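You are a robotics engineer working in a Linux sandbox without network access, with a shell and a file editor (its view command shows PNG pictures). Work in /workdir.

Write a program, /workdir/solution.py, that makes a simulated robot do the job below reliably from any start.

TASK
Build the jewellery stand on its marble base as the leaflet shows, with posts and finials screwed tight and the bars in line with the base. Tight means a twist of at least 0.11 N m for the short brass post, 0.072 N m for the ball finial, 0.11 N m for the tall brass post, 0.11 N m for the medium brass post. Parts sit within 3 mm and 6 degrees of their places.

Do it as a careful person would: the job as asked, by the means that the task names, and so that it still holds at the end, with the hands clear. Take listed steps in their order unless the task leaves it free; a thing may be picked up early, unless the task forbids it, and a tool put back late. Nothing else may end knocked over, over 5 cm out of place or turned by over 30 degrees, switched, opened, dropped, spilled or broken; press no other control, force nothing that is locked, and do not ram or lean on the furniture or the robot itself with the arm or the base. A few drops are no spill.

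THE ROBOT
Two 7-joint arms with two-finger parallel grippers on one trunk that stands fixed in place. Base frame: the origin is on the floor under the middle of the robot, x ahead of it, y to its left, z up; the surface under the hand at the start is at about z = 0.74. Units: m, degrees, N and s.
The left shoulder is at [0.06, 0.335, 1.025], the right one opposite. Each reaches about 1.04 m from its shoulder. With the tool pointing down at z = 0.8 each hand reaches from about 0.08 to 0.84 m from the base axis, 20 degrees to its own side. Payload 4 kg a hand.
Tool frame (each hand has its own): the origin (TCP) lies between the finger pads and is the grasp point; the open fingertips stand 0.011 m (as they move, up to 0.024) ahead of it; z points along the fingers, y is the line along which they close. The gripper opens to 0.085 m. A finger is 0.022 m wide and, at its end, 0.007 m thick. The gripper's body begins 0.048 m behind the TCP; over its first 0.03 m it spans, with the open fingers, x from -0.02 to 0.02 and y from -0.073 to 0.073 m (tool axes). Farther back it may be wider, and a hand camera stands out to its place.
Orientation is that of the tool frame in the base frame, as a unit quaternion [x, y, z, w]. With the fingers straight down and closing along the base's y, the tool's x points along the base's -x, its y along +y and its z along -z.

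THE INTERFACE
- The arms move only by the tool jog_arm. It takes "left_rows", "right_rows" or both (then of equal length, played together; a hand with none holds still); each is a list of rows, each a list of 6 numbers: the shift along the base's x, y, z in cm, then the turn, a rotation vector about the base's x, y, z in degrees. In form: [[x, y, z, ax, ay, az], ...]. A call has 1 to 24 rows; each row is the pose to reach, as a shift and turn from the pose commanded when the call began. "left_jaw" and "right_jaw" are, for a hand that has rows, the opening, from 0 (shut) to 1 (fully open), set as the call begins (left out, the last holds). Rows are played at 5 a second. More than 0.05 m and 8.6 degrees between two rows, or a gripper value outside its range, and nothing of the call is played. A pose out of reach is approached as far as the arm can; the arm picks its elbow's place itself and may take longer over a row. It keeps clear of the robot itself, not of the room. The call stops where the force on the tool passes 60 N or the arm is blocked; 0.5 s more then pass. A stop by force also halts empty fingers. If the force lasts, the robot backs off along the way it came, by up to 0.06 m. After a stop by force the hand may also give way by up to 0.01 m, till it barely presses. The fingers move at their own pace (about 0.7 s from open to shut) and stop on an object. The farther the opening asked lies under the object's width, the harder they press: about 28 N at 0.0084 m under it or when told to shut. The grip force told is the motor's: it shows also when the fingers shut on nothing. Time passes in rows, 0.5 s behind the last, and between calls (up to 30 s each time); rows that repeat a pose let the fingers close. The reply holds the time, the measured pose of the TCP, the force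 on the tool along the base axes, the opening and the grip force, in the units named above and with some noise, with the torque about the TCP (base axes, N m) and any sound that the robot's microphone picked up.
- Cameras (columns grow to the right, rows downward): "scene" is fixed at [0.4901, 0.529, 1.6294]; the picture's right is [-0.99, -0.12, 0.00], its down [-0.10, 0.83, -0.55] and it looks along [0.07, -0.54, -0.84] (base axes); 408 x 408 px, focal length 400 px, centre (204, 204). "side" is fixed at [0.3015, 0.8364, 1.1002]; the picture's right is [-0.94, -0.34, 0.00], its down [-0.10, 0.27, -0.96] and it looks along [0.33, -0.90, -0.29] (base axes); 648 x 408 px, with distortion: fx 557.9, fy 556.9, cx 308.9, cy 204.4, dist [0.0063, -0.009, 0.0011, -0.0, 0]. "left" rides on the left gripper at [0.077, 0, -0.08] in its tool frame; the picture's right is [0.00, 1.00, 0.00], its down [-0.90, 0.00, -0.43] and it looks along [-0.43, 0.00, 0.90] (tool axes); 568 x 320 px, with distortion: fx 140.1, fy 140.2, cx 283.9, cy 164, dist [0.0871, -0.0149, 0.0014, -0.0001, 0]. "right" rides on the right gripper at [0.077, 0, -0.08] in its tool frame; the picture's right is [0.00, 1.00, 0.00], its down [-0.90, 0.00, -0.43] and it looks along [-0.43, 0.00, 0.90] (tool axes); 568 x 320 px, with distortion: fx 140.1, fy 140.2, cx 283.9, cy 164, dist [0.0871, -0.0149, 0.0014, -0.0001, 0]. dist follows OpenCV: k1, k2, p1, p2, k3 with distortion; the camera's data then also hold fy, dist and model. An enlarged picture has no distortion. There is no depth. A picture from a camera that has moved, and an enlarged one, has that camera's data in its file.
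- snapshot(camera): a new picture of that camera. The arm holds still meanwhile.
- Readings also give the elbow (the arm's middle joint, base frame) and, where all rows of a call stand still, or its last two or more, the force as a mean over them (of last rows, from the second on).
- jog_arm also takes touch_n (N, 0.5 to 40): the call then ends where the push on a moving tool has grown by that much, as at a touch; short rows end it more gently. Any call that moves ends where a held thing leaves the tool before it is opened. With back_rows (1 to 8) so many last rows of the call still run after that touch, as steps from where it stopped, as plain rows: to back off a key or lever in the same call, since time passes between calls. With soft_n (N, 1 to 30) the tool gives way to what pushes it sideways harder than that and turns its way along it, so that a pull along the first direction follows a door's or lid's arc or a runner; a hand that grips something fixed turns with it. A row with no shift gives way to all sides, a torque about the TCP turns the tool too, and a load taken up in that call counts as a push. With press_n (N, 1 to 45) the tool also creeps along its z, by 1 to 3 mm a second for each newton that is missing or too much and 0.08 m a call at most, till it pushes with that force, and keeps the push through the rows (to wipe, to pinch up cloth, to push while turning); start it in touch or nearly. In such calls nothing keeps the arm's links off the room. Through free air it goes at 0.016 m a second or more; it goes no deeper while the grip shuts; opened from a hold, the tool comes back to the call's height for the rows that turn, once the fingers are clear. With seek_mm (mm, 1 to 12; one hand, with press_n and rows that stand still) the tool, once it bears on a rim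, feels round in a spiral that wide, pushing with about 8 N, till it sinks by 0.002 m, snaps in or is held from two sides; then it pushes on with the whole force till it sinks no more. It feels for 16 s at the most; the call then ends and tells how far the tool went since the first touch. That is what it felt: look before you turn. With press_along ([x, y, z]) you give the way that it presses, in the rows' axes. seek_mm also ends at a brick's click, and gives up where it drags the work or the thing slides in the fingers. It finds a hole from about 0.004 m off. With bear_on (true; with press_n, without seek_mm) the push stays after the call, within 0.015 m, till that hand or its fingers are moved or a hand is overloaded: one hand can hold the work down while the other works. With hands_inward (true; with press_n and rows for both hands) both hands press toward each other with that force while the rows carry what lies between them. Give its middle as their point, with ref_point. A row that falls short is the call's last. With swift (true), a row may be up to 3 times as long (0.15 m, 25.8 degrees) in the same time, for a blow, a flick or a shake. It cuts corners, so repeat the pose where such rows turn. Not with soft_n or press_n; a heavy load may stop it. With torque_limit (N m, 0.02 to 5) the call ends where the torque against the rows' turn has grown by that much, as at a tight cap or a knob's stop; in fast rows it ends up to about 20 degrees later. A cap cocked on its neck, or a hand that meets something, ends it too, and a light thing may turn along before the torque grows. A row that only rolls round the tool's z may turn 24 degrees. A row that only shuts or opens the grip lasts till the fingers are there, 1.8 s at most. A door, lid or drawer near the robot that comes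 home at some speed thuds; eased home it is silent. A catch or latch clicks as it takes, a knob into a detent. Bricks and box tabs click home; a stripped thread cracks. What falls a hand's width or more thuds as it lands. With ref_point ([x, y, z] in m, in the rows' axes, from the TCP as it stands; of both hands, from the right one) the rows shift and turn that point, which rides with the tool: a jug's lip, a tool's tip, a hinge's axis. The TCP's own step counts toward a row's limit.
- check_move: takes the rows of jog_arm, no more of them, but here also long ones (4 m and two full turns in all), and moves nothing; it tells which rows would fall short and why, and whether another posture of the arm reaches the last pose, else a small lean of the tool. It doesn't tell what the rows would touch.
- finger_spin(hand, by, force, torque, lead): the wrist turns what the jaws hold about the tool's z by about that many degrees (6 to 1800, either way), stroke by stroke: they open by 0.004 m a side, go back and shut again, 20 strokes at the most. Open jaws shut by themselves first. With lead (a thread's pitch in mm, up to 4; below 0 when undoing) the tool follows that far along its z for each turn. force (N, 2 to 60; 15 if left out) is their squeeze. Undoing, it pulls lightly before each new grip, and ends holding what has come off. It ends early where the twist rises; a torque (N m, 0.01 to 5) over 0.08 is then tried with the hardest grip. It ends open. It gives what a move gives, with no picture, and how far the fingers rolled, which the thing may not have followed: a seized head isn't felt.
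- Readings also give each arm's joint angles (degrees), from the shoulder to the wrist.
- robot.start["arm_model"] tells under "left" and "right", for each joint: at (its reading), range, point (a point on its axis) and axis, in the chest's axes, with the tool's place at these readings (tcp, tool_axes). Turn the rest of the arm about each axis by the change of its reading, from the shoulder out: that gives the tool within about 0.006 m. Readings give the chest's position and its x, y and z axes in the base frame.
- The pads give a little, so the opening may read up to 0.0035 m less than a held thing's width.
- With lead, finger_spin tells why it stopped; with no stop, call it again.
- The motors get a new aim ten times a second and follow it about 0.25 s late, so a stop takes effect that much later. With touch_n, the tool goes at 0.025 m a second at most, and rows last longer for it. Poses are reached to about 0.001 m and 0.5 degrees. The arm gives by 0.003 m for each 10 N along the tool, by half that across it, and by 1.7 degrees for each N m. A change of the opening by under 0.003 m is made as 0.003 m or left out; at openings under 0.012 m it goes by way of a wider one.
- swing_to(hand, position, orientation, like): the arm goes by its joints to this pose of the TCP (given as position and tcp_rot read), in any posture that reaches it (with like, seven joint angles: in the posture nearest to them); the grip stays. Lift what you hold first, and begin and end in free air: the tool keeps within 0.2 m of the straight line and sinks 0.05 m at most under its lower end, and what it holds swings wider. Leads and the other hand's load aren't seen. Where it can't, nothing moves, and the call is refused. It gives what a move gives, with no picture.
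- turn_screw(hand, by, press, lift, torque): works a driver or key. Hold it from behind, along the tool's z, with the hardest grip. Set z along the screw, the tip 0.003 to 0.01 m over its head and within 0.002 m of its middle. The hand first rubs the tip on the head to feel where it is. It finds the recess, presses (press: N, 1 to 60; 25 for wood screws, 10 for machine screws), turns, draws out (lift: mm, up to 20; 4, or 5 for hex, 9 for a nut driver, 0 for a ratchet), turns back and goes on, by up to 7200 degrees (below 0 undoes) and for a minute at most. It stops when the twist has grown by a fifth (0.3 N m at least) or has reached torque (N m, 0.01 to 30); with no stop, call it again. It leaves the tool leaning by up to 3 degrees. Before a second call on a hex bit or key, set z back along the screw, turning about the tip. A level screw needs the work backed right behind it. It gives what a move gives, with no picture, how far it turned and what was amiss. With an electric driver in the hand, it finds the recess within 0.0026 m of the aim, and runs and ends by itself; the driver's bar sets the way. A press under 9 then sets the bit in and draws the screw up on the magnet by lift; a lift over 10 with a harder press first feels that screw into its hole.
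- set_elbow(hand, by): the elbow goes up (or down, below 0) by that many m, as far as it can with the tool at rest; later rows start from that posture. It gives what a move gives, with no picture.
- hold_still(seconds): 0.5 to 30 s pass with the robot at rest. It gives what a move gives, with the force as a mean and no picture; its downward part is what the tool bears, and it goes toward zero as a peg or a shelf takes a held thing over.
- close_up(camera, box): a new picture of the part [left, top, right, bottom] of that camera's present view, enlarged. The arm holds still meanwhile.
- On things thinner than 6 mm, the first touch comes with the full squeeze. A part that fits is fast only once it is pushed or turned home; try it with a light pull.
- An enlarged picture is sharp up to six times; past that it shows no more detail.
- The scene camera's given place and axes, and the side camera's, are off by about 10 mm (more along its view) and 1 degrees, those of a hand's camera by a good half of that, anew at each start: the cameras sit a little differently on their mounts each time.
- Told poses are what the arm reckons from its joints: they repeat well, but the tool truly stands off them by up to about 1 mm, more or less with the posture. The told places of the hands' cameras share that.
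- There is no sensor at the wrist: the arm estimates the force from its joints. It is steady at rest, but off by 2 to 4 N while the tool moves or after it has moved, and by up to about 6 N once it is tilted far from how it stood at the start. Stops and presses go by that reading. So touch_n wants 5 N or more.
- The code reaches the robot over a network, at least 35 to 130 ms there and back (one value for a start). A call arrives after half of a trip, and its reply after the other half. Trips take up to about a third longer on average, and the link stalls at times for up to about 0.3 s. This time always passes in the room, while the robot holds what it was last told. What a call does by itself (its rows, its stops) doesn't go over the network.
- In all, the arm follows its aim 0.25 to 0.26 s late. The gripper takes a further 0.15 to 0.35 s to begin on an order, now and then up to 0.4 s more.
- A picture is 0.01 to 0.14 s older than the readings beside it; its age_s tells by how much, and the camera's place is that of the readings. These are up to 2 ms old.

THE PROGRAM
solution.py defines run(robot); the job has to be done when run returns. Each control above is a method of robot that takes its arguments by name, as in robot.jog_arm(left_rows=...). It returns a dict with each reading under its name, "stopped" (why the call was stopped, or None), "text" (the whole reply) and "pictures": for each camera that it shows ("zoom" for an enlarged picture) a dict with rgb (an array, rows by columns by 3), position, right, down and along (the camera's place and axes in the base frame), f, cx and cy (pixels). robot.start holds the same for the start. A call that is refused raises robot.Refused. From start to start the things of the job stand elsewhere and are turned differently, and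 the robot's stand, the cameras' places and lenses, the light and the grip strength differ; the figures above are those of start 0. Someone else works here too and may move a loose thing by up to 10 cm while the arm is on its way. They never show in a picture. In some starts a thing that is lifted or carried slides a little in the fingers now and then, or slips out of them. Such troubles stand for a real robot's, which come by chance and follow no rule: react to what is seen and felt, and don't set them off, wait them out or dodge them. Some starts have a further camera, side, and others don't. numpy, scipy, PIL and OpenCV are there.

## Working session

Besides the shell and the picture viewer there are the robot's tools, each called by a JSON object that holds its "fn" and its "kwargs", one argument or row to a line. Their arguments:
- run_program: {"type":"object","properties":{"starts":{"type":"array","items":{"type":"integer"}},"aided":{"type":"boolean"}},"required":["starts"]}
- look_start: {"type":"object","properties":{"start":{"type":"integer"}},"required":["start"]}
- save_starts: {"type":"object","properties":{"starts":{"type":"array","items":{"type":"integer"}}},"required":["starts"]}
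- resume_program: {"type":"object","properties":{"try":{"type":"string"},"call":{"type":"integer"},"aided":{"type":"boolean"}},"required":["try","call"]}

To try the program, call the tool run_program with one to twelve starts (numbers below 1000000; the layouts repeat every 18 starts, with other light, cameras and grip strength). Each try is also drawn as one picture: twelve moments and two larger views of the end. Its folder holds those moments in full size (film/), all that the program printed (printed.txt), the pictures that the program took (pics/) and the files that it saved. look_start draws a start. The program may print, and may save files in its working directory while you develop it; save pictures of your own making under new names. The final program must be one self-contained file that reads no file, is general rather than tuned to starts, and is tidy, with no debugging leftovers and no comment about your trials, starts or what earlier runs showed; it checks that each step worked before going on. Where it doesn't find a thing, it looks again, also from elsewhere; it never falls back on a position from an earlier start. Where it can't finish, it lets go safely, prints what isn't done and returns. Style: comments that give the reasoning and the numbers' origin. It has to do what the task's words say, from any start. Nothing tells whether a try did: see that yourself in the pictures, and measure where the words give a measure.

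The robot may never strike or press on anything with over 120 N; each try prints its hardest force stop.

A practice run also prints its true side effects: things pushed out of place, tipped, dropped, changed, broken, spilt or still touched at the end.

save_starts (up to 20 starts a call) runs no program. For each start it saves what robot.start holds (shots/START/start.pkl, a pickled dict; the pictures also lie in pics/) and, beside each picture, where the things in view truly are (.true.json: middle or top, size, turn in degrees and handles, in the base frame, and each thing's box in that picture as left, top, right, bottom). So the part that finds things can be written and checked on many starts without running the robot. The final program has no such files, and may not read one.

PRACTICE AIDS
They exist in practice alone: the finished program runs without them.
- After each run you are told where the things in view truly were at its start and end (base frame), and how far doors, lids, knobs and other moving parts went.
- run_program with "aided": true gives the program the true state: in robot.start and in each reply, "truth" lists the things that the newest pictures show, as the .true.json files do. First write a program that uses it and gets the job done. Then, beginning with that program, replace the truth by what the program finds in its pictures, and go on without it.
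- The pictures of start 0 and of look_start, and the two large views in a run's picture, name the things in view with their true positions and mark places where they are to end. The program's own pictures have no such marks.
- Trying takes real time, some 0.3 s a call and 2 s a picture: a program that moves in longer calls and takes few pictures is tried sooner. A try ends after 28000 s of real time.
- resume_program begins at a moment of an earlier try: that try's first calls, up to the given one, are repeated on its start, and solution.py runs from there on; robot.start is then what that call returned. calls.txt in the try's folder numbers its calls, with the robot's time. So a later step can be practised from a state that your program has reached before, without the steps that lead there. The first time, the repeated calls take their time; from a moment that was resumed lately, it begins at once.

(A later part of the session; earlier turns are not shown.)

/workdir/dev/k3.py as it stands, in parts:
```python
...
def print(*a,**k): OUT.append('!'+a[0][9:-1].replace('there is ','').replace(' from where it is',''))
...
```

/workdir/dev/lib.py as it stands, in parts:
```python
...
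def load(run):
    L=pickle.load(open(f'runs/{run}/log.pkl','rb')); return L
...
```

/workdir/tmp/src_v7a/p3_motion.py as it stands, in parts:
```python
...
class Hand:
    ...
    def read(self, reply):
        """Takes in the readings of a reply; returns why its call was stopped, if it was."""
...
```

```bash
cd /workdir && cat dev/fail.py dev/story.py dev/lib.py dev/wrap.py | head -220; for r in runs/030_start110 runs/030_start112 runs/030_start113; do echo == $r; grep -n -A14 "DROP bar" $r/log.txt | cut -c1-200 | head -60; done
```

```text
# fail.py RUN:regex ... : overview crop of the due part at the survey before the n-th matching trouble
exec(open('dev/lib.py').read())
import re
ims=[]
for a in sys.argv[1:]:
    run,pat,*k=a.split(':'); lines=open(f'runs/{run}/log.txt').read().split('\n'); L=load(run)
    i=[i for i,l in enumerate(lines) if 'PRINT' in l and re.search(pat,l)][int(k[0]) if k else 0]
    s=max(j for j in range(i) if 'SURVEY' in lines[j]); n=int(re.match(r'\[\s*(\d+)',lines[s])[1]); z=sum(c[0]=='close_up' for c in L['calls'][:n])
    print(a,lines[s+1][13:260]); word=pat.split()[-1]
    m=re.search(word+r'(?: LYING)? \[([^\]]*)\]',lines[s+1]); p=np.array(m[1].split(),float)
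    V=[mkview(L,j) for j in range(z-11,z+1)]; V=[v for v in V if (np.abs(v.pixels(p)-[284,160])<[240,130]).all() and not v.hidden()[tuple(v.pixels(p)[::-1].astype(int))]]
    V.sort(key=lambda v:length((v.place-p)[:2]))
    for v in V[:2]:
        c=v.pixels(p); ims.append(cv2.resize(cv2.getRectSubPix(v.rgb,(140,140),tuple(map(float,c))),None,fx=2,fy=2,interpolation=cv2.INTER_CUBIC))
    ims+=[ims[0]*0]*(len(ims)%2)
montage(ims,'tmp/a.png',4)
import sys,re
for run in sys.argv[1:]:
    out=[]; cur=None
    for l in open(run+'/log.txt'):
        l=l[14:].strip()
        if l.startswith('STEP'): cur=None
        if l.startswith('DROP'):
            m=re.match(r'DROP (.*) from \[(.*)\]',l); p=[float(x) for x in m[2].split()]; cur=[f"{m[1]}@{p[2]:.2f}:"]; out.append(cur); cur.append(''); cur.pop()
        elif cur is not None:
            if l.startswith('FETCHED'): m=re.search(r'tilt (\S+) > (\S+)',l); cur.append('F'+(f'({m[1]}>{m[2]})' if m[1]!=m[2] else ''))
            elif l.startswith('SET DOWN'): cur.append('up' if 'upright' in l else 'lay')
            elif l.startswith('INSERTED'): cur.append('IN' if 'True' in l else 'no')
            elif l.startswith('PRINT'):
                t=next((v for k,v in (('slipped','slip'),('fell short','SHORT'),('no hand','NOHAND'),('not where','WHERE'),('not meet','MEET'),('FAILED','FAILED'),('clear way','WAY'),('not sit','SIT'),('come to stand','LOOP'),('built','')) if k in l),l[6:50])
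                if len(cur)>1 or t!='slip': cur.append(t)
            elif l.startswith('at ') and 'LYING' in l and '~' not in cur: cur.append('~')
    print(run[9:],' | '.join(' '.join(c[:14]) for c in out))
import sys,glob,pickle,time
for f in sorted(glob.glob('src/p*.py')): exec(compile(open(f).read(),f,'exec'))
np.set_printoptions(precision=3,suppress=True,linewidth=200)
def load(run):
    L=pickle.load(open(f'runs/{run}/log.pkl','rb')); return L
def mkview(L,i):
    d=L['views'][i]; c=Camera(); c.offset,c.white=d['offset'],d['white']
    v=View(c,{**d['meta'],'rgb':cv2.imdecode(d['png'],1)},d['blinds']); v.truth=d['truth']; return v
def unpack(p): return Thing(p[0],{**globals(),**POSTS,**TRAYS}[p[1]],p[2],p[3],p[4])
def montage(ims,out,cols=3,scale=1):
    ims=[cv2.resize(np.ascontiguousarray(i),None,fx=scale,fy=scale,interpolation=cv2.INTER_AREA) for i in ims]; ims+=[ims[0]*0]*(-len(ims)%cols)
    cv2.imwrite(out,np.vstack([np.hstack(ims[i:i+cols]) for i in range(0,len(ims),cols)])[...,::-1])
def draw(v,things,col=(255,0,0),im=None):
    im=v.rgb.copy() if im is None else im
    for t in things:
        p,_=outline(v,t,v.hidden())
        for x,y in v.pixels(p).round().astype(int): im[y,x]=col
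    return im
class _R:
    Refused=KeyError
    start=pickle.load(open('shots/0/start.pkl','rb'))
def restore(S):
    job=Job(_R); job.calibrated=True
    for t,(foot,turn) in zip((job.marble,*job.studs,*job.pegs,job.ring,*job.parts),S['things']): t.foot,t.turn=foot,turn
    job.fixtures=[unpack(p) for p in S['fixtures']]; job.mounted+=[job.parts[i] for i in S['mounted']]; job.finials[:]=[job.parts[i] for i in S['finials']]
    return job


# ================= development wrapper =================
import pickle, time, traceback, os
np.set_printoptions(precision=4, suppress=True, linewidth=220)
DEV = dict(calls=[], fits=[], n=0, t=0, truth={}, zoom=0, job=None)
LOG = open('log.txt', 'w'); _print = print
def say(*a): _print(f"[{DEV['n']:4d} {DEV['t']:6.1f}]", *a, flush=True, file=LOG)
def print(*a): say('PRINT', *a); _print(f"[{DEV['t']:.0f}]", ' '.join(map(str, a))[:150])
class Spy:
    def __init__(s, robot): s.robot, s.start, s.Refused = robot, robot.start, robot.Refused
    def __getattr__(s, name):
        def call(**k):
            try: r = getattr(s.robot, name)(**k)
            except s.Refused as e: say('REFUSED', name, k, e); raise
            DEV['n'] += 1; DEV['t'] = r.get('t', DEV['t'])
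            if name == 'close_up':
                DEV['zoom'] += 1; r['pictures']['zoom']['index'] = DEV['zoom']; DEV['truth'] = r.get('truth') or []
            else:
                extra = [l for l in r['text'].split('\n') if not l.startswith(('left_', 'right_', 'chest', 't:', 'left joints', 'right joints'))]
                extra = ' | '.join(l for l in extra if l.strip())
                extra = extra.split('; the commanded')[0].replace('the force on the tool changed by as much as was asked', 'TOUCH')
                if extra and ('touch' not in extra or 'sound' in extra or DEV.get('loud')): say('   ', extra[:160], *[(r[h + '_position'], r[h + '_force']) for h in ('left', 'right') if h + '_rows' in k])
            DEV['calls'].append((name, k, {a: b for a, b in r.items() if a not in ('pictures', 'text')}, DEV['job'] and [h.load and pack(h.load) for h in DEV['job'].hands]))
            return r
        return call
_vinit = View.__init__
def vinit(s, camera, picture, blinds=()):
    _vinit(s, camera, picture, blinds); s.meta = {a: b for a, b in picture.items() if a != 'rgb'}; s.truth = DEV['truth']
    DEV.setdefault('views', {})[picture['index']] = dict(meta=s.meta, blinds=blinds, camera=camera, truth=s.truth, png=cv2.imencode('.png', s.rgb)[1])
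View.__init__ = vinit
def pack(t): return (t.name, next((k for k, v in {**globals(), **POSTS, **TRAYS}.items() if v is t.shape), None), t.colour, t.foot, t.turn)
def true_of(thing, truth):
    key = {'collar': 'collar', 'bar': 'bar', 'finial': 'finial'}.get(thing.name, thing.name.split()[0] if 'post' in thing.name else thing.name.split()[-1])
    c = [t for t in truth if key in t['name'] and (key != 'pot' or 'lid' not in t['name'])]
    return min(c, key=lambda t: length(t['centre'] - thing.middle)) if c else None
def err(thing, truth):
    t = true_of(thing, truth)
    return '' if not t else f"err {((thing.middle - t['centre']) * 1000).round(1)}" + (f" tilt {t['tilt']}" if t['tilt'] else '') + (f" yaw {t['yaw']}" if thing.shape is BAR else '')
_fit = fit
def fit(thing, views, freedom, others=(), reaches=(5, 3, 1.5, 1)):
    before = thing.copy(); r = _fit(thing, views, freedom, others, reaches)
    who = traceback.extract_stack(limit=2)[0].name
    if who in ('look_at_load', 'look_at_bar', 'settle_marble'):
        DEV['fits'].append(dict(who=who, n=DEV['n'], before=pack(before), after=pack(thing), views=[v.meta['index'] for v in views], freedom=freedom, others=[pack(o) for o in others], r=r))
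        if who != 'look_at_bar':
            say(f"  {who[5:]} {thing.name} z{views[-1].meta['index']}", (r[0] / np.maximum(r[1], 1)).round(2), r[1], 'moved', ((thing.middle - before.middle) * 1000).round(1), err(thing, views[-1].truth))
    return r
_refine = refine
def refine(thing, views, others, loose):
    r = _refine(thing, views, others, loose); a = r[0]
    DEV['fits'].append(dict(who='look_at', n=DEV['n'], before=pack(thing), after=pack(a), views=[v.meta['index'] for v in views], loose=loose, others=[pack(o) for o in others], r=r[1:]))
    say(f"  at {a.name}{'' if a.upright else f' LYING {azimuth(a.turn[:, 2]):.0f} pitch {np.degrees(np.arcsin(a.turn[2, 2])):.1f}'} z{views[-1].meta['index']}", (r[1] / np.maximum(r[2], 1)).round(2), r[2], 'moved', ((a.middle - thing.middle) * 1000).round(1), err(a, views[-1].truth))
    return r
def traced(cls, name, after):
    f = getattr(cls, name)
    def g(s, *a, **k):
        r = f(s, *a, **k); after(s, r, *a); return r
    setattr(cls, name, g)
traced(Job, 'pick_up', lambda s, r, h, g, yaw: say('FETCHED', g.part.name, h.side, 'tilt', g.tilt, '>', round(g.last_tilt), 'shift', round(g.shift * 1000), 'roll', g.roll, 'bite', round(g.bite * 1000, 1), 'yaw', round(h.pose[3]), 'w', h.width))
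traced(Job, 'set_down', lambda s, r, h, pose, place: say('SET DOWN', place.name, place.foot.round(3), 'upright' if place.upright else 'lying'))
traced(Job, 'insert', lambda s, r, hand, onto, rise, yaw: say('INSERTED', r, ((hand.carried().foot - s.seat(s.held, onto, rise).foot) * 1000).round(1)))
traced(Job, 'thread_holds', lambda s, r, *a: say('  holds', r))
traced(Job, 'is_tight', lambda s, r, *a: say('  tight', r))
traced(Job, 'stroke_for', lambda s, r, *a: say('  stroke', r[0].side, r[1:]))
traced(Job, 'look_at_bar', lambda s, r, bar, finial: say('  skew', round(r, 1), err(bar, DEV['truth'])))
def surveyed(s, r):
    T = [t for v in list(DEV['views'].values())[-30:] for t in v['truth']][::-1]
    say('SURVEY', s.marble.foot[:2], round(s.marble.yaw, 1), [(t.name, t.foot[:2].round(3).tolist(), round(t.yaw)) for t in s.fixtures])
    say('  ', '; '.join(f"{p.name}{'' if p.upright else ' LYING'} {p.middle.round(3)} {err(p, T)}" for p in s.parts if p not in s.mounted and (not p.upright or s.due and p is s.due[0] or T and true_of(p, T) and length(p.middle - true_of(p, T)['centre']) > .003)))
traced(Job, 'survey', surveyed)
def state(job):
    return dict(things=[(t.foot, t.turn) for t in (job.marble, *job.studs, *job.pegs, job.ring, *job.parts)], fixtures=[pack(t) for t in job.fixtures],
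                mounted=[job.parts.index(p) for p in job.mounted], tight=[job.parts.index(p) for p in job.tight], finials=[job.parts.index(p) for p in job.finials],
                cams=[(h.camera.offset, h.camera.white) for h in job.hands], lens=[{**h.lens, 'rgb': None} for h in job.hands], mounts=[(h.mount_place, h.mount_axes) for h in job.hands], step=DEV.get('step', 0), n=DEV['n'])
_do = Job.do
def do(s, step):
    DEV['step'] = DEV.get('step', 0) + 1; DEV['job'] = s
    if DEV['step'] < DEV.get('skip', 0):
        if not s.calibrated: s.survey()
        return True
    if DEV['step'] > DEV.get('until', 99): return False
    s.robot.hold_still(seconds=0.5); DEV.setdefault('states', {})[DEV['step']] = state(s)
    say('STEP', DEV['step'], list(s.steps())[DEV['step'] - 1][0]); return _do(s, step)
Job.do = do
_run = run
def run(robot):
    spy = Spy(robot); t0 = time.process_time()
    if 'RESUME' in globals():
        S = pickle.loads(__import__('base64').b64decode(RESUME)); DEV['skip'] = S['step']
        spy.start = {**robot.start, 'pictures': {side: {**l, 'rgb': np.zeros((320, 568, 3), np.uint8)} for side, l in zip(('left', 'right'), S['lens'])}}
        _survey = Job.survey
        def restore(job):
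            Job.survey = _survey; job.calibrated = True
            for t, (foot, turn) in zip((job.marble, *job.studs, *job.pegs, job.ring, *job.parts), S['things']): t.foot, t.turn = foot, turn
            job.fixtures = [Thing(n, {**globals(), **TRAYS}[k], c, f, R) for n, k, c, f, R in S['fixtures']]
            job.tight |= {job.parts[i] for i in S.get('tight', [])}
            job.mounted += [job.parts[i] for i in S['mounted']]; job.finials[:] = [job.parts[i] for i in S['finials']]
            for h, (o, w), m in zip(job.hands, S['cams'], S['mounts']): h.camera.offset, h.camera.white = o, w; h.mount_place, h.mount_axes = m
        Job.survey = restore
    try: _run(spy)
    except Exception: print(traceback.format_exc()[-150:]); say(traceback.format_exc())
    finally:
        views = {i: {**v, 'camera': None, 'offset': v['camera'].offset, 'white': v['camera'].white} for i, v in DEV.get('views', {}).items()}
        pickle.dump(dict(calls=DEV['calls'], fits=DEV['fits'], views=views, states=DEV.get('states')), open('log.pkl', 'wb'))
        say('cpu', round(time.process_time() - t0), 'rss', __import__('resource').getrusage(0).ru_maxrss >> 10)
== runs/030_start110
85:[ 332  432.2] DROP bar from [ 0.506 -0.271  0.811] rows 2
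86-[ 334  435.0] PRINT Trouble: the bar slipped out of the fingers.
87-[ 362  462.4]   e_marble brass z110 [0.97 0.9  0.89 0.94 0.96 0.91 0.78 0.91 0.92 0.9  0.94 0.83] [ 73 259 247 296 249  55  40 241 252 322 263  29] moved [-0.7 -0.3  0. ] err [-45.7   0.1  -6. ]
88-[ 362  462.4] SURVEY [0.5727 0.01  ] -0.1 [('tray', [0.616, 0.286], -1), ('tray', [0.62, -0.27], 1), ('leaflet', [0.784, 0.009], 0)]
89-[ 362  462.4]    bar [ 0.482 -0.253  0.761] err [-0.8 -0.9  6. ] tilt 180 yaw -126.0; finial [0.615 0.225 0.757] err [ -1.9 -59.9  -0. ]
90-[ 367  487.1]   at bar LYING -38 pitch -84.2 z112 [1.   0.88] [200 200] moved [ 0.2 -0.4 -6.3] err [-0.5 -1.3 -0.3] tilt 180 yaw -126.0
91-[ 371  501.3]   at bar LYING -38 pitch -84.2 z114 [0.96 1.  ] [200 167] moved [ 0.3 -0.1  0.1] err [-0.2 -1.4 -0.1] tilt 180 yaw -126.0
92-[ 376  515.8]   at bar z116 [1.   0.98] [164 195] moved [-0.4 -0.1 -0.4] err [-1.2 -0.8 -0.4] yaw -94.0
93-[ 380  519.5]   at_load bar z117 [1.] [111] moved [-0.1  0.   0.1] err [-0.4 -0.7  0.1] yaw -94.0
94-[ 381  520.6] FETCHED bar right tilt 0 > 0 shift 0 roll 0 bite 4.0 yaw 266 w 0.0181
95:[ 381  520.6] DROP bar from [ 0.557 -0.27   0.78 ] rows 1
96-[ 383  523.3] PRINT Trouble: the bar slipped out of the fingers.
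97-[ 411  554.3]   e_marble brass z129 [0.92 0.91 0.91 0.94 0.94 0.96 0.85 0.92 0.92 0.91 0.95 0.83] [ 73 256 245 300 251  54  39 242 253 317 266  30] moved [-0.8 -0.4  0. ] err [-45.9  -0.   -6. ]
98-[ 411  554.3] SURVEY [0.5727 0.01  ] -0.1 [('tray', [0.616, 0.286], -1), ('tray', [0.62, -0.27], 1), ('leaflet', [0.784, 0.009], 0)]
99-[ 411  554.3]    bar [ 0.482 -0.253  0.761] err [-0.8 -0.9  6. ] tilt 180 yaw -126.0; finial [0.615 0.225 0.757] err [ -2.  -60.2  -0. ]
100-[ 417  580.1]   at bar LYING -31 pitch -87.4 z131 [0.96 1.  ] [200 200] moved [ 1.3  0.2 -6.4] err [ 0.5 -0.6 -0.4] tilt 180 yaw -126.0
101-[ 422  598.3]   at bar LYING 42 pitch -86.4 z133 [0.98 0.98] [200 200] moved [-1.1 -0.1 -0.2] err [-0.5 -0.7 -0.6] tilt 180 yaw -126.0
102-[ 427  611.9]   at bar z135 [0.98 1.  ] [186 194] moved [ 0.1 -0.2 -0.3] err [-0.9 -0.8 -0.3] yaw -82.0
103-[ 431  615.6]   at_load bar z136 [1.] [114] moved [-0.5  0.3  0. ] err [-0.6 -0.5  0. ] yaw -82.0
104-[ 432  616.8] FETCHED bar right tilt -6 > -6 shift 0 roll 0 bite 4.0 yaw 278 w 0.0181
105-[ 436  623.2]     stopped in row 1 (right hand): TOUCH ([0.4132, 0.0517, 0.7742], [-0.1, -0.6, 0.7])
106-[ 438  625.3] SET DOWN bar [0.413 0.05  0.74 ] upright
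107-[ 443  630.7]   at bar LYING -24 pitch -89.4 z138 [1. 1.] [200 200] moved [-0.4 -0.2 -2.7] err [-0.9 -0.9 -0.6] tilt 180 yaw -126.0
108-[ 443  630.7] PRINT Trouble: no hand can take the bar from where it is.
109-[ 471  669.6]   e_marble brass z150 [0.94 0.9  0.89 0.94 0.92 0.91 0.84 0.9  0.9  0.94 0.89 0.87] [ 70 252 243 300 251  56  37 240 285 321 263  30] moved [-0.7 -0.4  0. ] err [-45.7  -0.   -6. ]
--
130:[ 528  769.0] DROP bar from [ 0.577 -0.097  0.904] rows 1
131-[ 529  770.8]     heard: thud ([0.577, -0.0965, 0.9577], [-0.6, -1.9, -2.0])
132-[ 530  772.2] PRINT Trouble: the bar slipped out of the fingers.
133-[ 558  803.5]   e_marble brass z179 [0.93 0.87 0.89 0.91 0.88 0.91 0.81 0.85 0.89 0.91 0.89 0.85] [ 73 245 203 266 245  55  37 241 187 275 259  26] moved [-0.5 -0.1  0. ] err [-45.5   0.3  -6. ]
134-[ 558  803.5] SURVEY [0.5727 0.01  ] -0.1 [('tray', [0.616, 0.286], -1), ('tray', [0.62, -0.27], 1), ('leaflet', [0.784, 0.01], 0)]
135-[ 558  803.5]    bar [ 0.482 -0.253  0.761] err [-0.8 -0.7  6. ] tilt 180 yaw -126.0; bar [ 0.576 -0.096  0.77 ] err [-1.5 -0.2  0. ] yaw -90.0; finial [0.615 0.225 0.757] err [ -1.9 -59.9  -0. ]
136-[ 563  828.2]   at bar z181 [0.88 0.91] [157 150] moved [ 0.1  0.1 -0.5] err [-1.4 -0.2 -0.5] yaw -90.0
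137-[ 568  839.0]   at_load bar z182 [0.99] [129] moved [-0.4  0.  -0.8] err [-1.5 -0.1 -0.8] yaw -90.0
138-[ 569  840.2] FETCHED bar right tilt 30 > 30 shift 20 roll 0 bite 4.0 yaw 270 w 0.0181
139-[ 575  846.4]   at medium post z184 [0.83 0.96] [ 90 101] moved [-0.4  0.1 -0.7] err [-0.9 -0.3 -0.7]
140-[ 578  851.8]   at_load bar z185 [0.96] [129] moved [-0.4  0.5 -0.9] err [-1.3 -0.1 -0.9] yaw -90.0
141-[ 580  855.4] INSERTED True [-0.  -0.2 -2.1]
142-[ 587  861.7]   at bar z187 [0.94 0.89] [154 167] moved [-0.9  0.3 -0.7] err [-0.8 -1.  -0.7] yaw -90.0
143-[ 588  862.8] STEP 12 the right finial, tight and with its bar in line
144-[ 594  873.2]   at finial z189 [0.97 0.99] [187 157] moved [ 0.6 -0.  -0.4] err [ -1.4 -59.9  -0.4]
== runs/030_start112
65:[ 258  327.8] DROP bar from [ 0.558 -0.319  0.811] rows 2
66-[ 259  329.2]     heard: thud ([0.5588, -0.3244, 0.9044], [-0.6, -0.5, -1.5])
67-[ 260  330.4] PRINT Trouble: the bar slipped out of the fingers.
68-[ 288  359.7]   e_marble brass z89 [0.92 0.83 0.88 0.88 0.8  1.   0.86 0.89 0.91 0.84 0.84 0.85] [ 13 199 296 366 204   8 108 271 248 344 330 101] moved [0.5 0.6 0. ] err [-45.3   0.9  -6. ]
69-[ 288  359.7] SURVEY [ 0.6226 -0.0398] -0.0 [('tray', [0.65, 0.24], 0), ('tray', [0.672, -0.32], 1), ('leaflet', [0.803, 0.011], 1)]
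70-[ 288  359.7]    bar [ 0.547 -0.328  0.761] err [-0.5  0.5  6. ] tilt 180 yaw -67.0; finial [0.649 0.18  0.757] err [ -1.1 -59.7  -0. ]
71-[ 293  382.9]   at bar LYING 64 pitch -89.7 z91 [0.88 1.  ] [200 200] moved [ 0.7  0.1 -6.9] err [ 0.2  0.6 -0.9] tilt 180 yaw -67.0
72-[ 297  395.9]   at bar LYING 64 pitch -89.7 z93 [1. 1.] [200 117] moved [-0.9 -0.1  0.5] err [-0.7  0.5 -0.4] tilt 180 yaw -67.0
73-[ 302  411.6]   at bar z95 [0.84 0.98] [194 197] moved [ 0.2  0.4 -0.4] err [ 0.6  0.3 -0.4] yaw -78.0
74-[ 306  423.0]   at_load bar z96 [0.97] [120] moved [-0.1  0.6 -0.4] err [-0.7  0.9 -0.4] yaw -78.0
75-[ 307  424.0] FETCHED bar right tilt 0 > 0 shift 20 roll 0 bite 4.0 yaw 102 w 0.018
76:[ 307  424.0] DROP bar from [ 0.613 -0.318  0.781] rows 7
77-[ 309  426.5] PRINT Trouble: the bar slipped out of the fingers.
78-[ 337  456.1]   e_marble brass z108 [0.92 0.89 0.88 0.85 0.88 1.   0.9  0.91 0.91 0.79 0.84 0.84] [ 13 194 300 367 204   8 107 268 248 343 332  98] moved [0.5 0.3 0. ] err [-45.3   0.5  -6. ]
79-[ 337  456.1] SURVEY [ 0.6226 -0.0398] -0.0 [('tray', [0.65, 0.24], 0), ('tray', [0.67, -0.32], 1), ('leaflet', [0.803, 0.011], 1)]
80-[ 337  456.1]    bar [ 0.547 -0.327  0.761] err [-0.2  0.6  6. ] tilt 180 yaw -67.0; finial [0.649 0.18  0.757] err [ -0.7 -60.4  -0. ]
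81-[ 342  479.7]   at bar LYING 17 pitch -88.1 z110 [0.98 0.97] [129 125] moved [ 0.1 -0.8 -6. ] err [-0.1 -0.2  0. ] tilt 180 yaw -67.0
82-[ 346  492.6]   at bar LYING 17 pitch -88.1 z112 [0.98 1.  ] [200 200] moved [-0.4  0.8 -0.3] err [-0.5  0.6 -0.3] tilt 180 yaw -67.0
83-[ 351  507.1]   at bar z114 [0.98 1.  ] [200 200] moved [-0.1  0.4 -0.4] err [ 0.   0.1 -0.4] yaw -76.0
84-[ 356  512.1]   at_load bar z115 [1.] [153] moved [-0.2  0.1 -0.5] err [-0.2  0.1 -0.5] yaw -76.0
85-[ 357  513.2] FETCHED bar right tilt 0 > 0 shift 45 roll 0 bite 14.0 yaw 104 w 0.018
86-[ 360  517.9]     stopped in row 1 (right hand): TOUCH ([0.4625, -0.0559, 0.7668], [0.6, 0.4, -2.0])
87-[ 362  520.0] SET DOWN bar [ 0.463 -0.1    0.74 ] upright
88-[ 366  524.1]   at bar LYING 17 pitch -88.1 z117 [1. 1.] [200 121] moved [ 0.5  0.4 -0.4] err [-0.   1.  -0.3] tilt 180 yaw -67.0
89-[ 366  524.1] PRINT Trouble: no hand can take the bar from where it is.
90-[ 394  558.5]   e_marble brass z129 [0.94 0.87 0.83 0.86 0.86 1.   0.89 0.91 0.89 0.81 0.83 0.85] [ 17 195 298 368 203   8 109 269 251 348 331  97] moved [0.4 0.3 0. ] err [-45.3   0.5  -6. ]
== runs/030_start113
69:[ 258  314.7] DROP bar from [ 0.509 -0.27   0.869] rows 10
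70-[ 259  316.0]     heard: thud ([0.5122, -0.1592, 0.8975], [-0.5, 0.0, 0.5])
71-[ 260  317.3] PRINT Trouble: the bar slipped out of the fingers.
72-[ 288  348.1]   e_marble brass z89 [0.93 0.91 0.9  0.94 0.96 0.92 0.9  0.9  0.93 0.93 0.94 0.92] [ 73 258 241 291 249  59  42 247 277 313 264  38] moved [0.  0.3 0. ] err [-44.6   0.3  -6. ]
73-[ 288  348.1] SURVEY [0.5733 0.0107] 0.0 [('tray', [0.618, 0.292], -3), ('tray', [0.622, -0.27], 1), ('leaflet', [0.786, 0.01], 0)]
74-[ 288  348.1]    bar [ 0.515 -0.198  0.761] err [-0.9  3.2  1. ] tilt 90 yaw -141.0; finial [0.614 0.233 0.757] err [ -2.6 -60.2  -0. ]
75-[ 294  372.1]   at bar LYING -51 pitch 0.1 z91 [0.97 0.99] [189 189] moved [ 1.7 -3.5 -1.8] err [ 0.8 -0.3 -0.8] tilt 90 yaw -141.0
76-[ 301  393.1]   at bar LYING -51 pitch 0.1 z93 [0.99 0.99] [190 188] moved [ 0.4  1.3 -0.5] err [ 1.2  0.9 -0.4] tilt 90 yaw -141.0
77-[ 305  404.1]   at_load bar z94 [1.] [99] moved [-0.  -0.   0.1] err [0.5 0.5 0.2] tilt 91 yaw -141.0
78-[ 306  405.1] FETCHED bar right tilt 0 > 0 shift 0 roll 0 bite 6.0 yaw 219 w 0.014
79-[ 309  410.9]     stopped in row 1 (right hand): TOUCH ([0.4134, -0.0976, 0.7714], [-0.4, -0.2, 2.9])
80-[ 312  414.1] SET DOWN bar [ 0.413 -0.109  0.74 ] upright
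81-[ 318  425.4]   at bar z96 [1. 1.] [200 195] moved [-0.5 -0.1 -0.8] err [-0.2 -0.4 -0.8] yaw 179.0
82-[ 322  429.8]   at_load bar z97 [0.99] [104] moved [ 0.4  0.1 -0.4] err [ 0.3 -0.2 -0.4] yaw 180.0
83-[ 323  430.8] FETCHED bar left tilt 0 > 0 shift 0 roll 0 bite 4.0 yaw 180 w 0.018
--
94:[ 354  466.2] DROP bar from [0.578 0.01  0.939] rows 1
95-[ 356  468.9] PRINT Trouble: the bar slipped out of the fingers.
96-[ 384  500.3]   e_marble brass z119 [0.89 0.81 0.78 0.86 0.93 0.9  0.95 0.9  0.66 0.78 0.93 0.94] [ 62 218 212 265 201  50  42 250 276 313 266  36] moved [0.1 0.1 0. ] err [-44.5   0.1  -6. ]
97-[ 384  500.3] SURVEY [0.5733 0.0107] 0.0 [('tray', [0.618, 0.292], -3), ('tray', [0.622, -0.27], 1), ('leaflet', [0.786, 0.01], 0)]
98-[ 384  500.3]    bar [0.612 0.01  0.913] err [0.5 0.1 0. ] yaw 89.0; finial [0.614 0.233 0.757] err [ -2.7 -60.   -0. ]
99-[ 389  521.3]   at bar z121 [0.9  0.87] [196 180] moved [ 0.1 -0.1 -0.8] err [ 0.5 -0.  -0.8] yaw 89.0
100-[ 390  522.5] STEP 10 the right bar
101-[ 396  534.3]   at bar z123 [0.99 1.  ] [197 200] moved [ 0.3  0.1 -0.5] err [ 1.3  0.6 -0.5] yaw -90.0
102-[ 400  538.2]   at_load bar z124 [1.] [127] moved [ 0.2 -0.  -0.4] err [ 0.9  0.5 -0.4] yaw -90.0
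103-[ 401  540.0] FETCHED bar right tilt 12 > 12 shift 20 roll 0 bite 4.0 yaw 270 w 0.018
104:[ 401  540.0] DROP bar from [ 0.604 -0.269  0.781] rows 5
105-[ 403  542.6] PRINT Trouble: the bar slipped out of the fingers.
106-[ 431  572.5]   e_marble brass z136 [0.9  0.86 0.91 0.95 0.95 0.89 0.88 0.92 0.79 0.85 0.94 0.86] [ 62 194 174 230 195  53  43 247 208 268 264  37] moved [0.  0.4 0. ] err [-44.5   0.4  -6. ]
107-[ 431  572.5] SURVEY [0.5733 0.0107] 0.0 [('tray', [0.618, 0.294], -3), ('tray', [0.622, -0.27], 1), ('leaflet', [0.786, 0.011], 0)]
108-[ 431  572.5]    bar [ 0.591 -0.234  0.761] err [1. 1. 6.] tilt 180 yaw -79.0; finial [0.614 0.233 0.757] err [ -2.7 -59.9  -0. ]
109-[ 439  597.8]   at bar LYING 16 pitch -89.3 z138 [1. 1.] [200 155] moved [-0.5  0.3 -6.8] err [ 0.5  1.3 -0.8] tilt 180 yaw -79.0
110-[ 443  609.6]   at bar LYING 16 pitch -89.3 z140 [0.98 1.  ] [200 166] moved [ 0.  -0.2 -0.1] err [ 0.6  1.1 -0.9] tilt 180 yaw -79.0
111-[ 448  623.1]   at cream cone z142 [0.93 0.98] [200 200] moved [-0.2  0.3 -0.7] err [ 0.7  1.4 -0.7]
112-[ 452  628.5]   at_load cream cone z143 [0.99] [108] moved [-0.4 -0.4 -1.1] err [ 0.3  0.1 -1.1]
113-[ 453  629.7] FETCHED cream cone right tilt 0 > 0 shift 0 roll 0 bite 14.0 yaw 225 w 0.0255
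114-[ 456  632.5] DROP cream cone from [ 0.573 -0.243  0.796] rows 6
115-[ 458  635.5] PRINT Trouble: the cream cone slipped out of the fingers.
116-[ 486  665.4]   e_marble brass z155 [0.97 0.87 0.91 0.95 0.94 0.91 0.86 0.92 0.8  0.84 0.95 0.91] [ 62 198 173 232 194  53  43 248 206 267 264  35] moved [-0.1  0.3  0. ] err [-44.7   0.3  -6. ]
117-[ 486  665.4] SURVEY [0.5733 0.0107] 0.0 [('tray', [0.618, 0.294], -3), ('tray', [0.622, -0.27], 1), ('leaflet', [0.786, 0.01], 0)]
118-[ 486  665.4]    bar [ 0.591 -0.234  0.761] err [1. 1. 6.] tilt 180 yaw -79.0; finial [0.614 0.233 0.757] err [ -2.9 -60.   -0. ]; cream cone [ 0.485 -0.208  0.773] err [ 2.7 15.4 18. ] tilt 104
```

```bash
cd /workdir && cat > tmp/slips.py <<'E'
exec(open('dev/lib.py').read())
import re,os
for run in sorted(os.listdir('runs')):
    if run[:3] not in sys.argv[1:] or not os.path.exists(f'runs/{run}/log.pkl'): continue
    lines=open(f'runs/{run}/log.txt').read().split('\n')
    idx=[i for i,l in enumerate(lines) if 'PRINT' in l and 'slipped' in l]
    if not idx: continue
    L=load(run)
    for i in idx:
        n=int(re.match(r'\[\s*(\d+)',lines[i])[1]); t=float(lines[i][6:12])
        f=max([j for j in range(i) if 'FETCHED' in lines[j]] or [0]); nf=int(re.match(r'\[\s*(\d+)',lines[f])[1])
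        c=L['calls'][n-1]; side='left' if 'left_rows' in c[1] else 'right'
        s=next((j for j in range(i,len(lines)) if 'SURVEY' in lines[j]),None)
        nx=next((lines[j][14:60] for j in range(s or i,len(lines)) if lines[j][14:].strip().startswith('at ')),'')
        print(run[:3],run[9:],lines[i][33:46],'| call',n-nf,'after fetch',lines[f][14:].split(' tilt')[0][8:],'| hand',np.round(c[2].get(side+'_position',[0]),2),'|',nx)
E
timeout 560 python tmp/slips.py 027 029
```

```text
027 79 finial slippe | call 1 after fetch finial left | hand [0.61 0.34 0.9 ] |   at finial z127 [0.99 0.99] [216 182] moved [
027 84 medium post s | call 3 after fetch medium post left | hand [ 0.6  -0.    0.89] |   at medium post LYING -38 pitch 0.0 z77 [0.99
027 84 bar slipped o | call 27 after fetch bar left | hand [ 0.61 -0.22  0.81] |   at bar z126 [0.99 1.  ] [177 109] moved [-0.
029 103 collar slippe | call 29 after fetch collar left | hand [0.58 0.29 0.8 ] |   at collar z51 [0.92 0.92] [200 200] moved [ 
029 103 finial slippe | call 112 after fetch finial left | hand [0.66 0.29 0.81] |   at finial z203 [0.98 1.  ] [193 162] moved [
029 103 finial slippe | call 4 after fetch finial left | hand [ 0.61 -0.01  0.97] |   at finial LYING -173 pitch 18.0 z219 [0.76 0
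029 104 finial slippe | call 190 after fetch finial left | hand [0.6  0.23 0.81] |   at finial LYING -54 pitch 57.2 z144 [0.73 0.
029 104 finial slippe | call 1 after fetch finial left | hand [0.42 0.12 0.8 ] |   at finial LYING -108 pitch 20.1 z170 [0.93 0
029 104 finial slippe | call 1 after fetch finial left | hand [0.61 0.29 0.92] |   at finial LYING 96 pitch 18.1 z226 [1.   0.9
029 104 finial slippe | call 1 after fetch finial left | hand [0.52 0.24 0.8 ] |   at finial LYING 99 pitch -11.8 z243 [0.91 0.
029 104 finial slippe | call 1 after fetch finial right | hand [0.42 0.1  0.8 ] |   at finial z263 [1.   0.98] [147 131] moved [
029 90 collar slippe | call 10 after fetch collar left | hand [ 0.61 -0.1   0.79] |   at collar z62 [0.98 0.82] [200 200] moved [-
029 92 cream cone sl | call 2 after fetch cream cone left | hand [ 0.42 -0.08  0.91] |   at cream cone LYING 27 pitch -14.4 z64 [0.96
029 92 cream cone sl | call 1 after fetch cream cone right | hand [ 0.55 -0.01  0.82] |   at cream cone LYING -29 pitch -14.4 z79 [0.9
029 92 teal cone sli | call 7 after fetch teal cone right | hand [0.51 0.09 0.84] |   at teal cone LYING 179 pitch -14.4 z253 [1. 
029 93 collar slippe | call 33 after fetch collar left | hand [0.57 0.27 0.8 ] |   at collar z59 [0.88 0.94] [200 200] moved [ 
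029 94 collar slippe | call 4 after fetch collar left | hand [ 0.65 -0.07  0.82] |   at collar z52 [0.94 0.95] [200 200] moved [ 
029 96 collar slippe | call 2 after fetch collar left | hand [ 0.57 -0.01  0.82] |   at collar z51 [0.9  0.94] [200 156] moved [ 
029 96 tall post sli | call 62 after fetch medium post left | hand [0.69 0.12 0.9 ] |   at tall post z102 [0.55 0.91] [215 199] move
029 97 lid slipped o | call 1 after fetch lid right | hand [ 0.72 -0.22  0.89] |   at lid z251 [0.96 1.  ] [200 169] moved [ 0.
```

```bash
cd /workdir && cat src/p3_motion.py
```

```text
# ---------------------------------------------------------------------------------------------
# Moving. A pose is [x, y, z, yaw, tilt, lean]. At yaw 0 a hand's camera is on the robot's side of
# the fingers; tilt turns about the line along which they close and raises the camera's side.
# Yaw is not wrapped, since the wrist has less than one turn.
# ---------------------------------------------------------------------------------------------

TOUCH = 6  # N; the force reading is off by up to 4 N in motion
ELBOW_UP = [-22, 22, 0, 80, 0, 78, 22]  # an arm's joints at its parking place, by the arm model
ROOMY, TIGHT = 15 * MM, 2 * MM  # the clearance that is wanted, and the least that will do


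def frames(poses):
    return (turned("ZYX", poses[..., 3:].reshape(-1, 3)) @ DOWN).reshape(*poses.shape[:-1], 3, 3)


def raised(poses, heights):
    return poses + np.multiply.outer(heights, np.r_[UP, 0, 0, 0])


def between(start, end, step, turn_step=7.7):
    """Evenly spaced poses after the start, up to the end; a row may turn 8.6 degrees."""
    change = end - start
    count = int(np.ceil(max(length(change[:3]) / step, np.abs(change[3:]).sum() / turn_step, 1)))
    return start + change * np.arange(1, count + 1)[:, None] / count


def holding(point, yaws, tilt, held):
    """The poses with these yaws that bring a point of the tool's frame to a point in the room."""
    poses = np.stack(np.broadcast_arrays(*point, yaws, tilt, 0), -1)
    poses[..., :3] -= frames(poses) @ held
    return poses


def swung(poses, turn, about):
    """The poses, turned by rotation vectors about a point of the tool's frame."""
    axes = frames(poses)
    after = Rotation.from_rotvec(turn).as_matrix() @ axes
    angles = Rotation.from_matrix(after @ DOWN).as_euler("ZYX", degrees=True)
    return poses + np.concatenate([(axes - after) @ about, wrapped(angles - poses[..., 3:])], -1)


def fingertip(width):
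    """How far the fingertips stand ahead of the TCP: 11 mm when open, more as their 57 mm links swing in."""
    return np.sqrt(0.05715 ** 2 - (width / 2 - 0.0054) ** 2) - 0.03247


def hand_boxes(width):
    """The corners of boxes round the hand, in the tool's frame, from the task's sizes and the gripper's linkage.

    The tips come first. The last five are the palm and, out of the camera's view, the wrist, plug, camera and mount.
    """
    half, tip = width / 2 / MM, fingertip(width) / MM
    finger = [(11, half, half + 7, tip - 16, tip), (14, half, half + 16, tip - 38, tip - 16),
              (14, half + 8, half + 24, tip - 38, tip - 28), (14, half + 8, half + 30, tip - 46, tip - 38),
              (20, half + 1, half + 14, -48, tip - 38), (14, half + 8, half + 34, -48, tip - 46),
              (10, half + 20, max(half + 34, 58), -48, max(tip - 56, -47))]
    fingers = [block((-x, x), (side * inner, side * outer), z) for x, inner, outer, *z in finger for side in (-1, 1)]
    return np.array([*fingers, block((-20, 20), (-73, 73), (-90, -48)), block((-43, 43), (-43, 43), (-360, -90)),
                     block((-60, -37), (-18, 18), (-130, -93)), block((40, 108), (-20, 20), (-130, -75)),
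                     block((0, 90), (-47, 47), (-175, -148))])


def box_gap(points, boxes):
    """How far points lie from the nearest of the boxes, each given by points that span it."""
    low, high, points = boxes.min(1), boxes.max(1), points[..., None, :]
    return length(np.maximum(np.maximum(low - points, points - high), 0)).min(-1)


class Room:
    """What a hand has to keep clear of: a level floor, and as much of the things as rises above it."""

    def __init__(self, things, floor=TRAY_FLOOR):
        points = np.vstack([np.empty((0, 3)), *(thing.cloud for thing in things)])
        self.floor, self.points = floor, points[points[:, 2] > floor + MM]
        self.slabs = [thing for thing in things if thing.shape in (MARBLE, LEAFLET) and thing.top > floor + MM]

    def clearance(self, poses, width, load=None):
        """For each pose, the least gap round the hand and its load, up to ROOMY. The tips may reach the floor."""
        boxes = hand_boxes(width)
        corners = np.vstack([*boxes, *([load.cloud] if load else [])])
        gaps = []
        for pose in poses:
            axes = frames(pose)
            local = (self.points - pose[:3]) @ axes
            local = local[((local > corners.min(0) - ROOMY) & (local < corners.max(0) + ROOMY)).all(1)]
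            outer = corners @ axes.T + pose[:3]
            apart = [box_gap(local, boxes), outer[16:, 2] - self.floor, *(slab.gap(outer) for slab in self.slabs)]
            if load:
                apart.append(box_gap((local - load.foot) @ load.turn, load.shape.cloud[None]))
            gaps.append(np.concatenate(apart).min(initial=ROOMY))
        return np.array(gaps)


class Hand:
    """An arm with its gripper and camera. load is what it holds, as a thing in the tool's frame."""

    def __init__(self, robot, side):
        self.robot, self.side, self.sign = robot, side, 1 if side == "left" else -1
        self.shoulder = np.array([0.06, 0.335 * self.sign, 1.025])
        self.parking = np.array([0.46, 0.5 * self.sign, 1.02, 180, 0, 0])  # out of the other hand's way
        self.camera, self.lens, self.load = Camera(), robot.start["pictures"][side], None
        self.read(robot.start)
        self.mount_place = (self.lens["position"] - self.pose[:3]) @ self.axes
        self.mount_axes = self.axes.T @ np.array([self.lens[way] for way in ("right", "down", "along")]).T

    def read(self, reply):
        """Takes in the readings of a reply; returns why its call was stopped, if it was."""
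        place = np.array(reply[self.side + "_position"])
        self.axes = Rotation.from_quat(reply[self.side + "_tcp_rot"]).as_matrix()
        self.width = reply[self.side + "_grip_width"]
        yaw, tilt, lean = Rotation.from_matrix(self.axes @ DOWN).as_euler("ZYX", degrees=True)
        self.joints = reply[self.side + "_joint angles"]
        by_wrist = azimuth(place - self.shoulder) + 180 - self.sign * self.joints[6]
        self.pose = np.r_[place, by_wrist + wrapped(yaw - by_wrist), tilt, lean]
        self.aim = place, self.axes  # the commanded pose, from which rows count
        return reply["stopped"]

    def carried(self):
        """The load as a thing in the room."""
        return self.load.at(self.pose[:3] + self.axes @ self.load.foot, self.axes @ self.load.turn)

    def as_load(self, thing):
        """A thing of the room in the tool's frame."""
        return thing.at((thing.foot - self.pose[:3]) @ self.axes, self.axes.T @ thing.turn)

    def grips(self, width):
        """Whether the fingers stand at this width; the pads give by up to 3.5 mm."""
        return -4 * MM < self.width - width < 2.5 * MM

    def reach(self, poses):
        """By how much poses lie within the arm's reach, in m, counting a degree as a mm.

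        By the arm model, the wrist is 0.31 m behind the TCP; upper arm and forearm are 0.421 and 0.314 m and
        stretch to 0.722. The wrist bends by 117 and twists by 175 degrees, of which an elbow swung outward
        takes up to 25. It stays 0.25 m before the shoulders, so that the arm keeps off the trunk.
        """
        across, along = frames(poses)[..., 1], frames(poses)[..., 2]
        arm = poses[..., :3] - 0.3095 * along - self.shoulder
        stretch, heading = length(arm), np.radians(azimuth(arm))
        cosine = (stretch ** 2 + 0.3143 ** 2 - 0.4208 ** 2) / (2 * 0.3143 * stretch)  # of the angle at the wrist
        slope = np.arcsin(arm[..., 2] / stretch) - np.arccos(cosine.clip(-1, 1))
        forearm = np.stack([np.cos(slope) * np.cos(heading), np.cos(slope) * np.sin(heading), np.sin(slope)], -1)
        hinge = np.cross(forearm, along)
        bend = np.degrees(np.arccos((forearm * along).sum(-1)))
        twist = np.degrees(np.arctan2((np.cross(hinge, across) * along).sum(-1), -(hinge * across).sum(-1)))
        rough = poses[..., 3] - azimuth(poses[..., :3] - self.shoulder) - 180
        angles = [112 - bend, bend - 25, 150 - np.abs(rough + wrapped(twist - rough))]  # a straight wrist would flip
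        return np.min([0.718 - stretch, arm[..., 0] - 0.25, np.min(angles, 0) * MM], 0)

    def eased(self, poses):
        """Poses beyond the arm's stretch, leaned outward about the pads by up to 12 degrees to come within it."""
        arm = poses[..., :3] - 0.3095 * frames(poses)[..., 2] - self.shoulder
        angle = np.clip((length(arm) - 0.716) / 0.28, 0, 0.21)
        return swung(poses, unit(np.cross(arm, UP)) * angle[..., None], 0.018 * UP)

    def rows(self, poses):
        """Poses as rows of jog_arm."""
        turns_to = Rotation.from_matrix(frames(poses) @ self.aim[1].T).as_rotvec(degrees=True)
        return np.c_[(poses[:, :3] - self.aim[0]) * 100, turns_to].tolist()

    def jog(self, rows, **options):
        """Plays rows and watches the load; returns why the call was stopped, if it was."""
        place = self.aim[0] + np.array(rows[-1][:3]) / 100
        axes = Rotation.from_rotvec(rows[-1][3:], degrees=True).as_matrix() @ self.aim[1]
        stopped = self.read(self.robot.jog_arm(**{self.side + "_rows": rows}, **options))
        # The arm misses each pose by up to 1 mm and 0.5 degrees, which must not be carried into the next move.
        shift, turn = place - self.pose[:3], Rotation.from_matrix(axes @ self.axes.T).as_rotvec()
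        if not stopped and length(shift) < 1.5 * MM and length(turn) < np.radians(1):
            self.aim = self.pose[:3] + 0.7 * shift, Rotation.from_rotvec(0.7 * turn).as_matrix() @ self.axes
        if self.load and self.width < self.load.shape.width - 6 * MM:
            name, self.load = self.load.name, None
            raise Trouble(f"the {name} slipped out of the fingers")
        return stopped

    def move(self, pose, step=0.04, **options):
        """Goes straight toward a pose; returns why it was stopped, if it was."""
        pose, most = self.eased(pose), 21  # rows, so that a call turns by under 180 degrees
        for _ in range(0, len(between(self.pose, pose, step)), most):
            stopped = self.jog(self.rows(between(self.pose, pose, step)[:most]), **options)
            if stopped:
                return stopped
        return None

    def is_at(self, pose, within):
        """Whether the hand is this near to a pose, counting a degree as 2 mm."""
        off = self.pose - self.eased(pose)
        return max(length(off[:3]), np.abs(off[3:]).max() * 2 * MM) < within

    @property
    def parked(self):
        return self.is_at(self.parking, 0.01)

    def go(self, pose, step=0.04, **options):
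        """Goes straight to a pose. A stop gets further tries, since the force reading can mimic a touch."""
        for _ in range(3):
            stopped = self.move(pose, step, **options)
            if self.is_at(pose, 1.5 * MM if stopped else 3 * MM):
                return
        raise Trouble(f"the {self.side} hand fell short: {stopped or 'out of reach'}")

    def open_to(self, width):
        """Sets the opening; a row that stands still lasts till the fingers are there."""
        self.jog([[0] * 6], **{self.side + "_jaw": float(min(width / 0.085, 1))})

    def roll(self, degrees, sink=0):
        """Turns the tool about its own axis, to a greater yaw, by the 24 degrees a row that a pure roll may."""
        last = np.r_[-100 * sink * UP, -degrees * self.axes[:, 2]]
        self.jog(np.linspace(0, last, int(abs(degrees) // 24) + 2)[1:].tolist())

    def routes(self, goal, aside):
        """Ways to a pose, shortest first: straight, or aside, up, back to a lane, across, down and in."""
        def way(end):
            x, y, z = end[:3] + aside
            return [end, np.r_[x, y, z, end[3:]], np.r_[x, y, level, end[3:]],
                    np.r_[min(x, lane), y, level, end[3], end[4:] * slanting]]

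        found = [[self.pose, goal]]
        for rise, lane, slanting in product((0, 0.02, 0.045, 0.075, 0.11, 0.15, 0.2), (1, 0.6, 0.52, 0.44), (1, 0)):
            level = max(self.pose[2], goal[2]) + rise
            found.append(way(self.pose) + way(goal)[::-1])
        return [self.eased(route) for route in
                sorted(map(np.array, found), key=lambda route: length(np.diff(route[:, :3], axis=0)).sum())]

    def best_route(self, goal, room, aside):
        """The shortest way that has room, or else the roomiest, if any will do."""
        ends = np.array([self.pose, self.eased(goal)])
        at_ends, best = room.clearance(ends, self.width, self.load), (-np.inf, None)
        for route in self.routes(goal, aside):
            poses = np.vstack([between(start, end, ROOMY) for start, end in zip(route, route[1:])])
            if self.reach(poses).min() < min(self.reach(ends).min(), 0) - 5 * MM:
                continue
            gaps = room.clearance(poses, self.width, self.load)
            # Where an end is cramped, the way has to open out from there.
            wanted = (at_ends + 0.15 * length(poses[:, None, :3] - ends[:, :3])).min(1).clip(max=ROOMY) - MM
            if gaps.min() > min(TIGHT, at_ends.min() - MM) and (gaps - wanted).min() > best[0]:
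                best = (gaps - wanted).min(), route
            if best[0] >= 0:
                break
        return best[1]

    def travel(self, goal, room):
        """Goes through free air to a pose; where something overhangs an end, by way of a step aside."""
        asides = [np.zeros(3), *(0.03 * turned("z", heading)[:, 0] for heading in range(0, 360, 45))]
        route = next((route for aside in asides if (route := self.best_route(goal, room, aside)) is not None), None)
        if route is None:
            raise Trouble(f"there is no clear way for the {self.side} hand")
        for pose in route[1:]:
            if not self.is_at(pose, 1.5 * MM):
                self.go(pose)

    def right_shoulder(self, room):
        """An arm whose upper part leans backward (joint 2 below zero) cannot reach across, and is swung round."""
        if self.joints[1] < 0:
            self.travel(self.parking, room)
            place, turn = self.parking[:3].tolist(), Rotation.from_matrix(frames(self.parking)).as_quat().tolist()
            self.read(self.robot.swing_to(hand=self.side, position=place, orientation=turn, like=ELBOW_UP))

    def in_camera(self, local):
        """The tangents, rightward and downward, at which the camera sees points of the tool's frame."""
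        seen = (local - self.mount_place) @ self.mount_axes
        return seen[..., :2] / np.maximum(seen[..., 2:], MM)

    def view(self, points, zoom=6, past_load=True):
        """A view that holds these points, enlarged by this much at the most; six is as far as pictures are sharp."""
        slopes = self.in_camera((np.atleast_2d(points) - self.pose[:3]) @ self.axes).clip(-1.3, 1.3)
        radii = length(slopes)[:, None] ** 2
        bulge = 1 + self.lens["dist"][0] * radii + self.lens["dist"][1] * radii ** 2
        pixels = slopes * bulge * self.lens["f"] + [self.lens["cx"], self.lens["cy"]]
        size = np.array(self.lens["rgb"].shape[1::-1])
        half = size / 2 * np.clip((np.ptp(pixels, axis=0) / size).max() + 0.05, 1 / zoom, 0.9)
        middle = np.clip((pixels.min(0) + pixels.max(0)) / 2, half, size - half)
        reply = self.robot.close_up(camera=self.side, box=np.r_[middle - half, middle + half].round(2).tolist())
        blinds = [*(hand_boxes(self.width)[:-4] @ self.axes.T + self.pose[:3])]
        if past_load and self.load:
            blinds += self.carried().hulls()
        return View(self.camera, reply["pictures"]["zoom"], blinds)

    def lookouts(self, thing, near, room, variety):
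        """Two poses near this one from which the camera sees a thing past the fingers, from well apart."""
        steps = np.array(list(product((0, 25, 50, 75), (0, -35, 35, -60, 60), (0, 25, 50)))) * MM
        poses = self.eased(np.vstack([near + np.c_[steps @ turned("z", near[3] + turn).T, 0 * steps + [turn, 0, 0]]
                                      for turn in (0, -30, 30, -75, 75)]))
        sights = thing.middle - poses[:, :3] - frames(poses) @ self.mount_place
        local = np.einsum("pi,pij->pj", sights, frames(poses))
        along = np.linspace(0.3, 1, 20)[:, None]
        rays = self.mount_place + along[..., None] * local
        beside = box_gap(rays, hand_boxes(self.width)[:-4])
        if self.load:
            beside = np.minimum(beside, self.load.gap(rays))
        usable = (beside / along).min(0) > min(thing.shape.high[0] + 3 * MM, 12 * MM)
        usable &= (np.abs(self.in_camera(rays[-1])[:, 1]) < 0.8) & (self.reach(poses) > 0)
        usable[usable] = room.clearance(poses[usable], self.width, self.load) > 6 * MM
        if usable.sum() < 2:
            raise Trouble(f"the {self.side} hand has no clear view of the {thing.name}")
        sights, poses = unit(sights[usable]), poses[usable]
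        # Thirty degrees between the views fix the depth well, and 15 from the vertical part a post from
        # its collar; each such degree is worth 15 mm of way.
        slant = np.degrees(np.arccos(-sights[:, 2])).clip(max=15) + variety * CHANCE.uniform(0, 15, len(poses))
        worth = (np.degrees(np.arccos((sights @ sights.T).clip(max=1))).clip(max=30) + slant + slant[:, None]) * 15 * MM
        for start, end, weight in ((near, poses[:, None], 1), (poses[:, None], poses, 1), (poses, near, 2)):
            worth = worth - weight * length((end - start) * [1, 1, 1, 2 * MM, 0, 0])
        return poses[list(np.unravel_index(worth.argmax(), worth.shape))]
```

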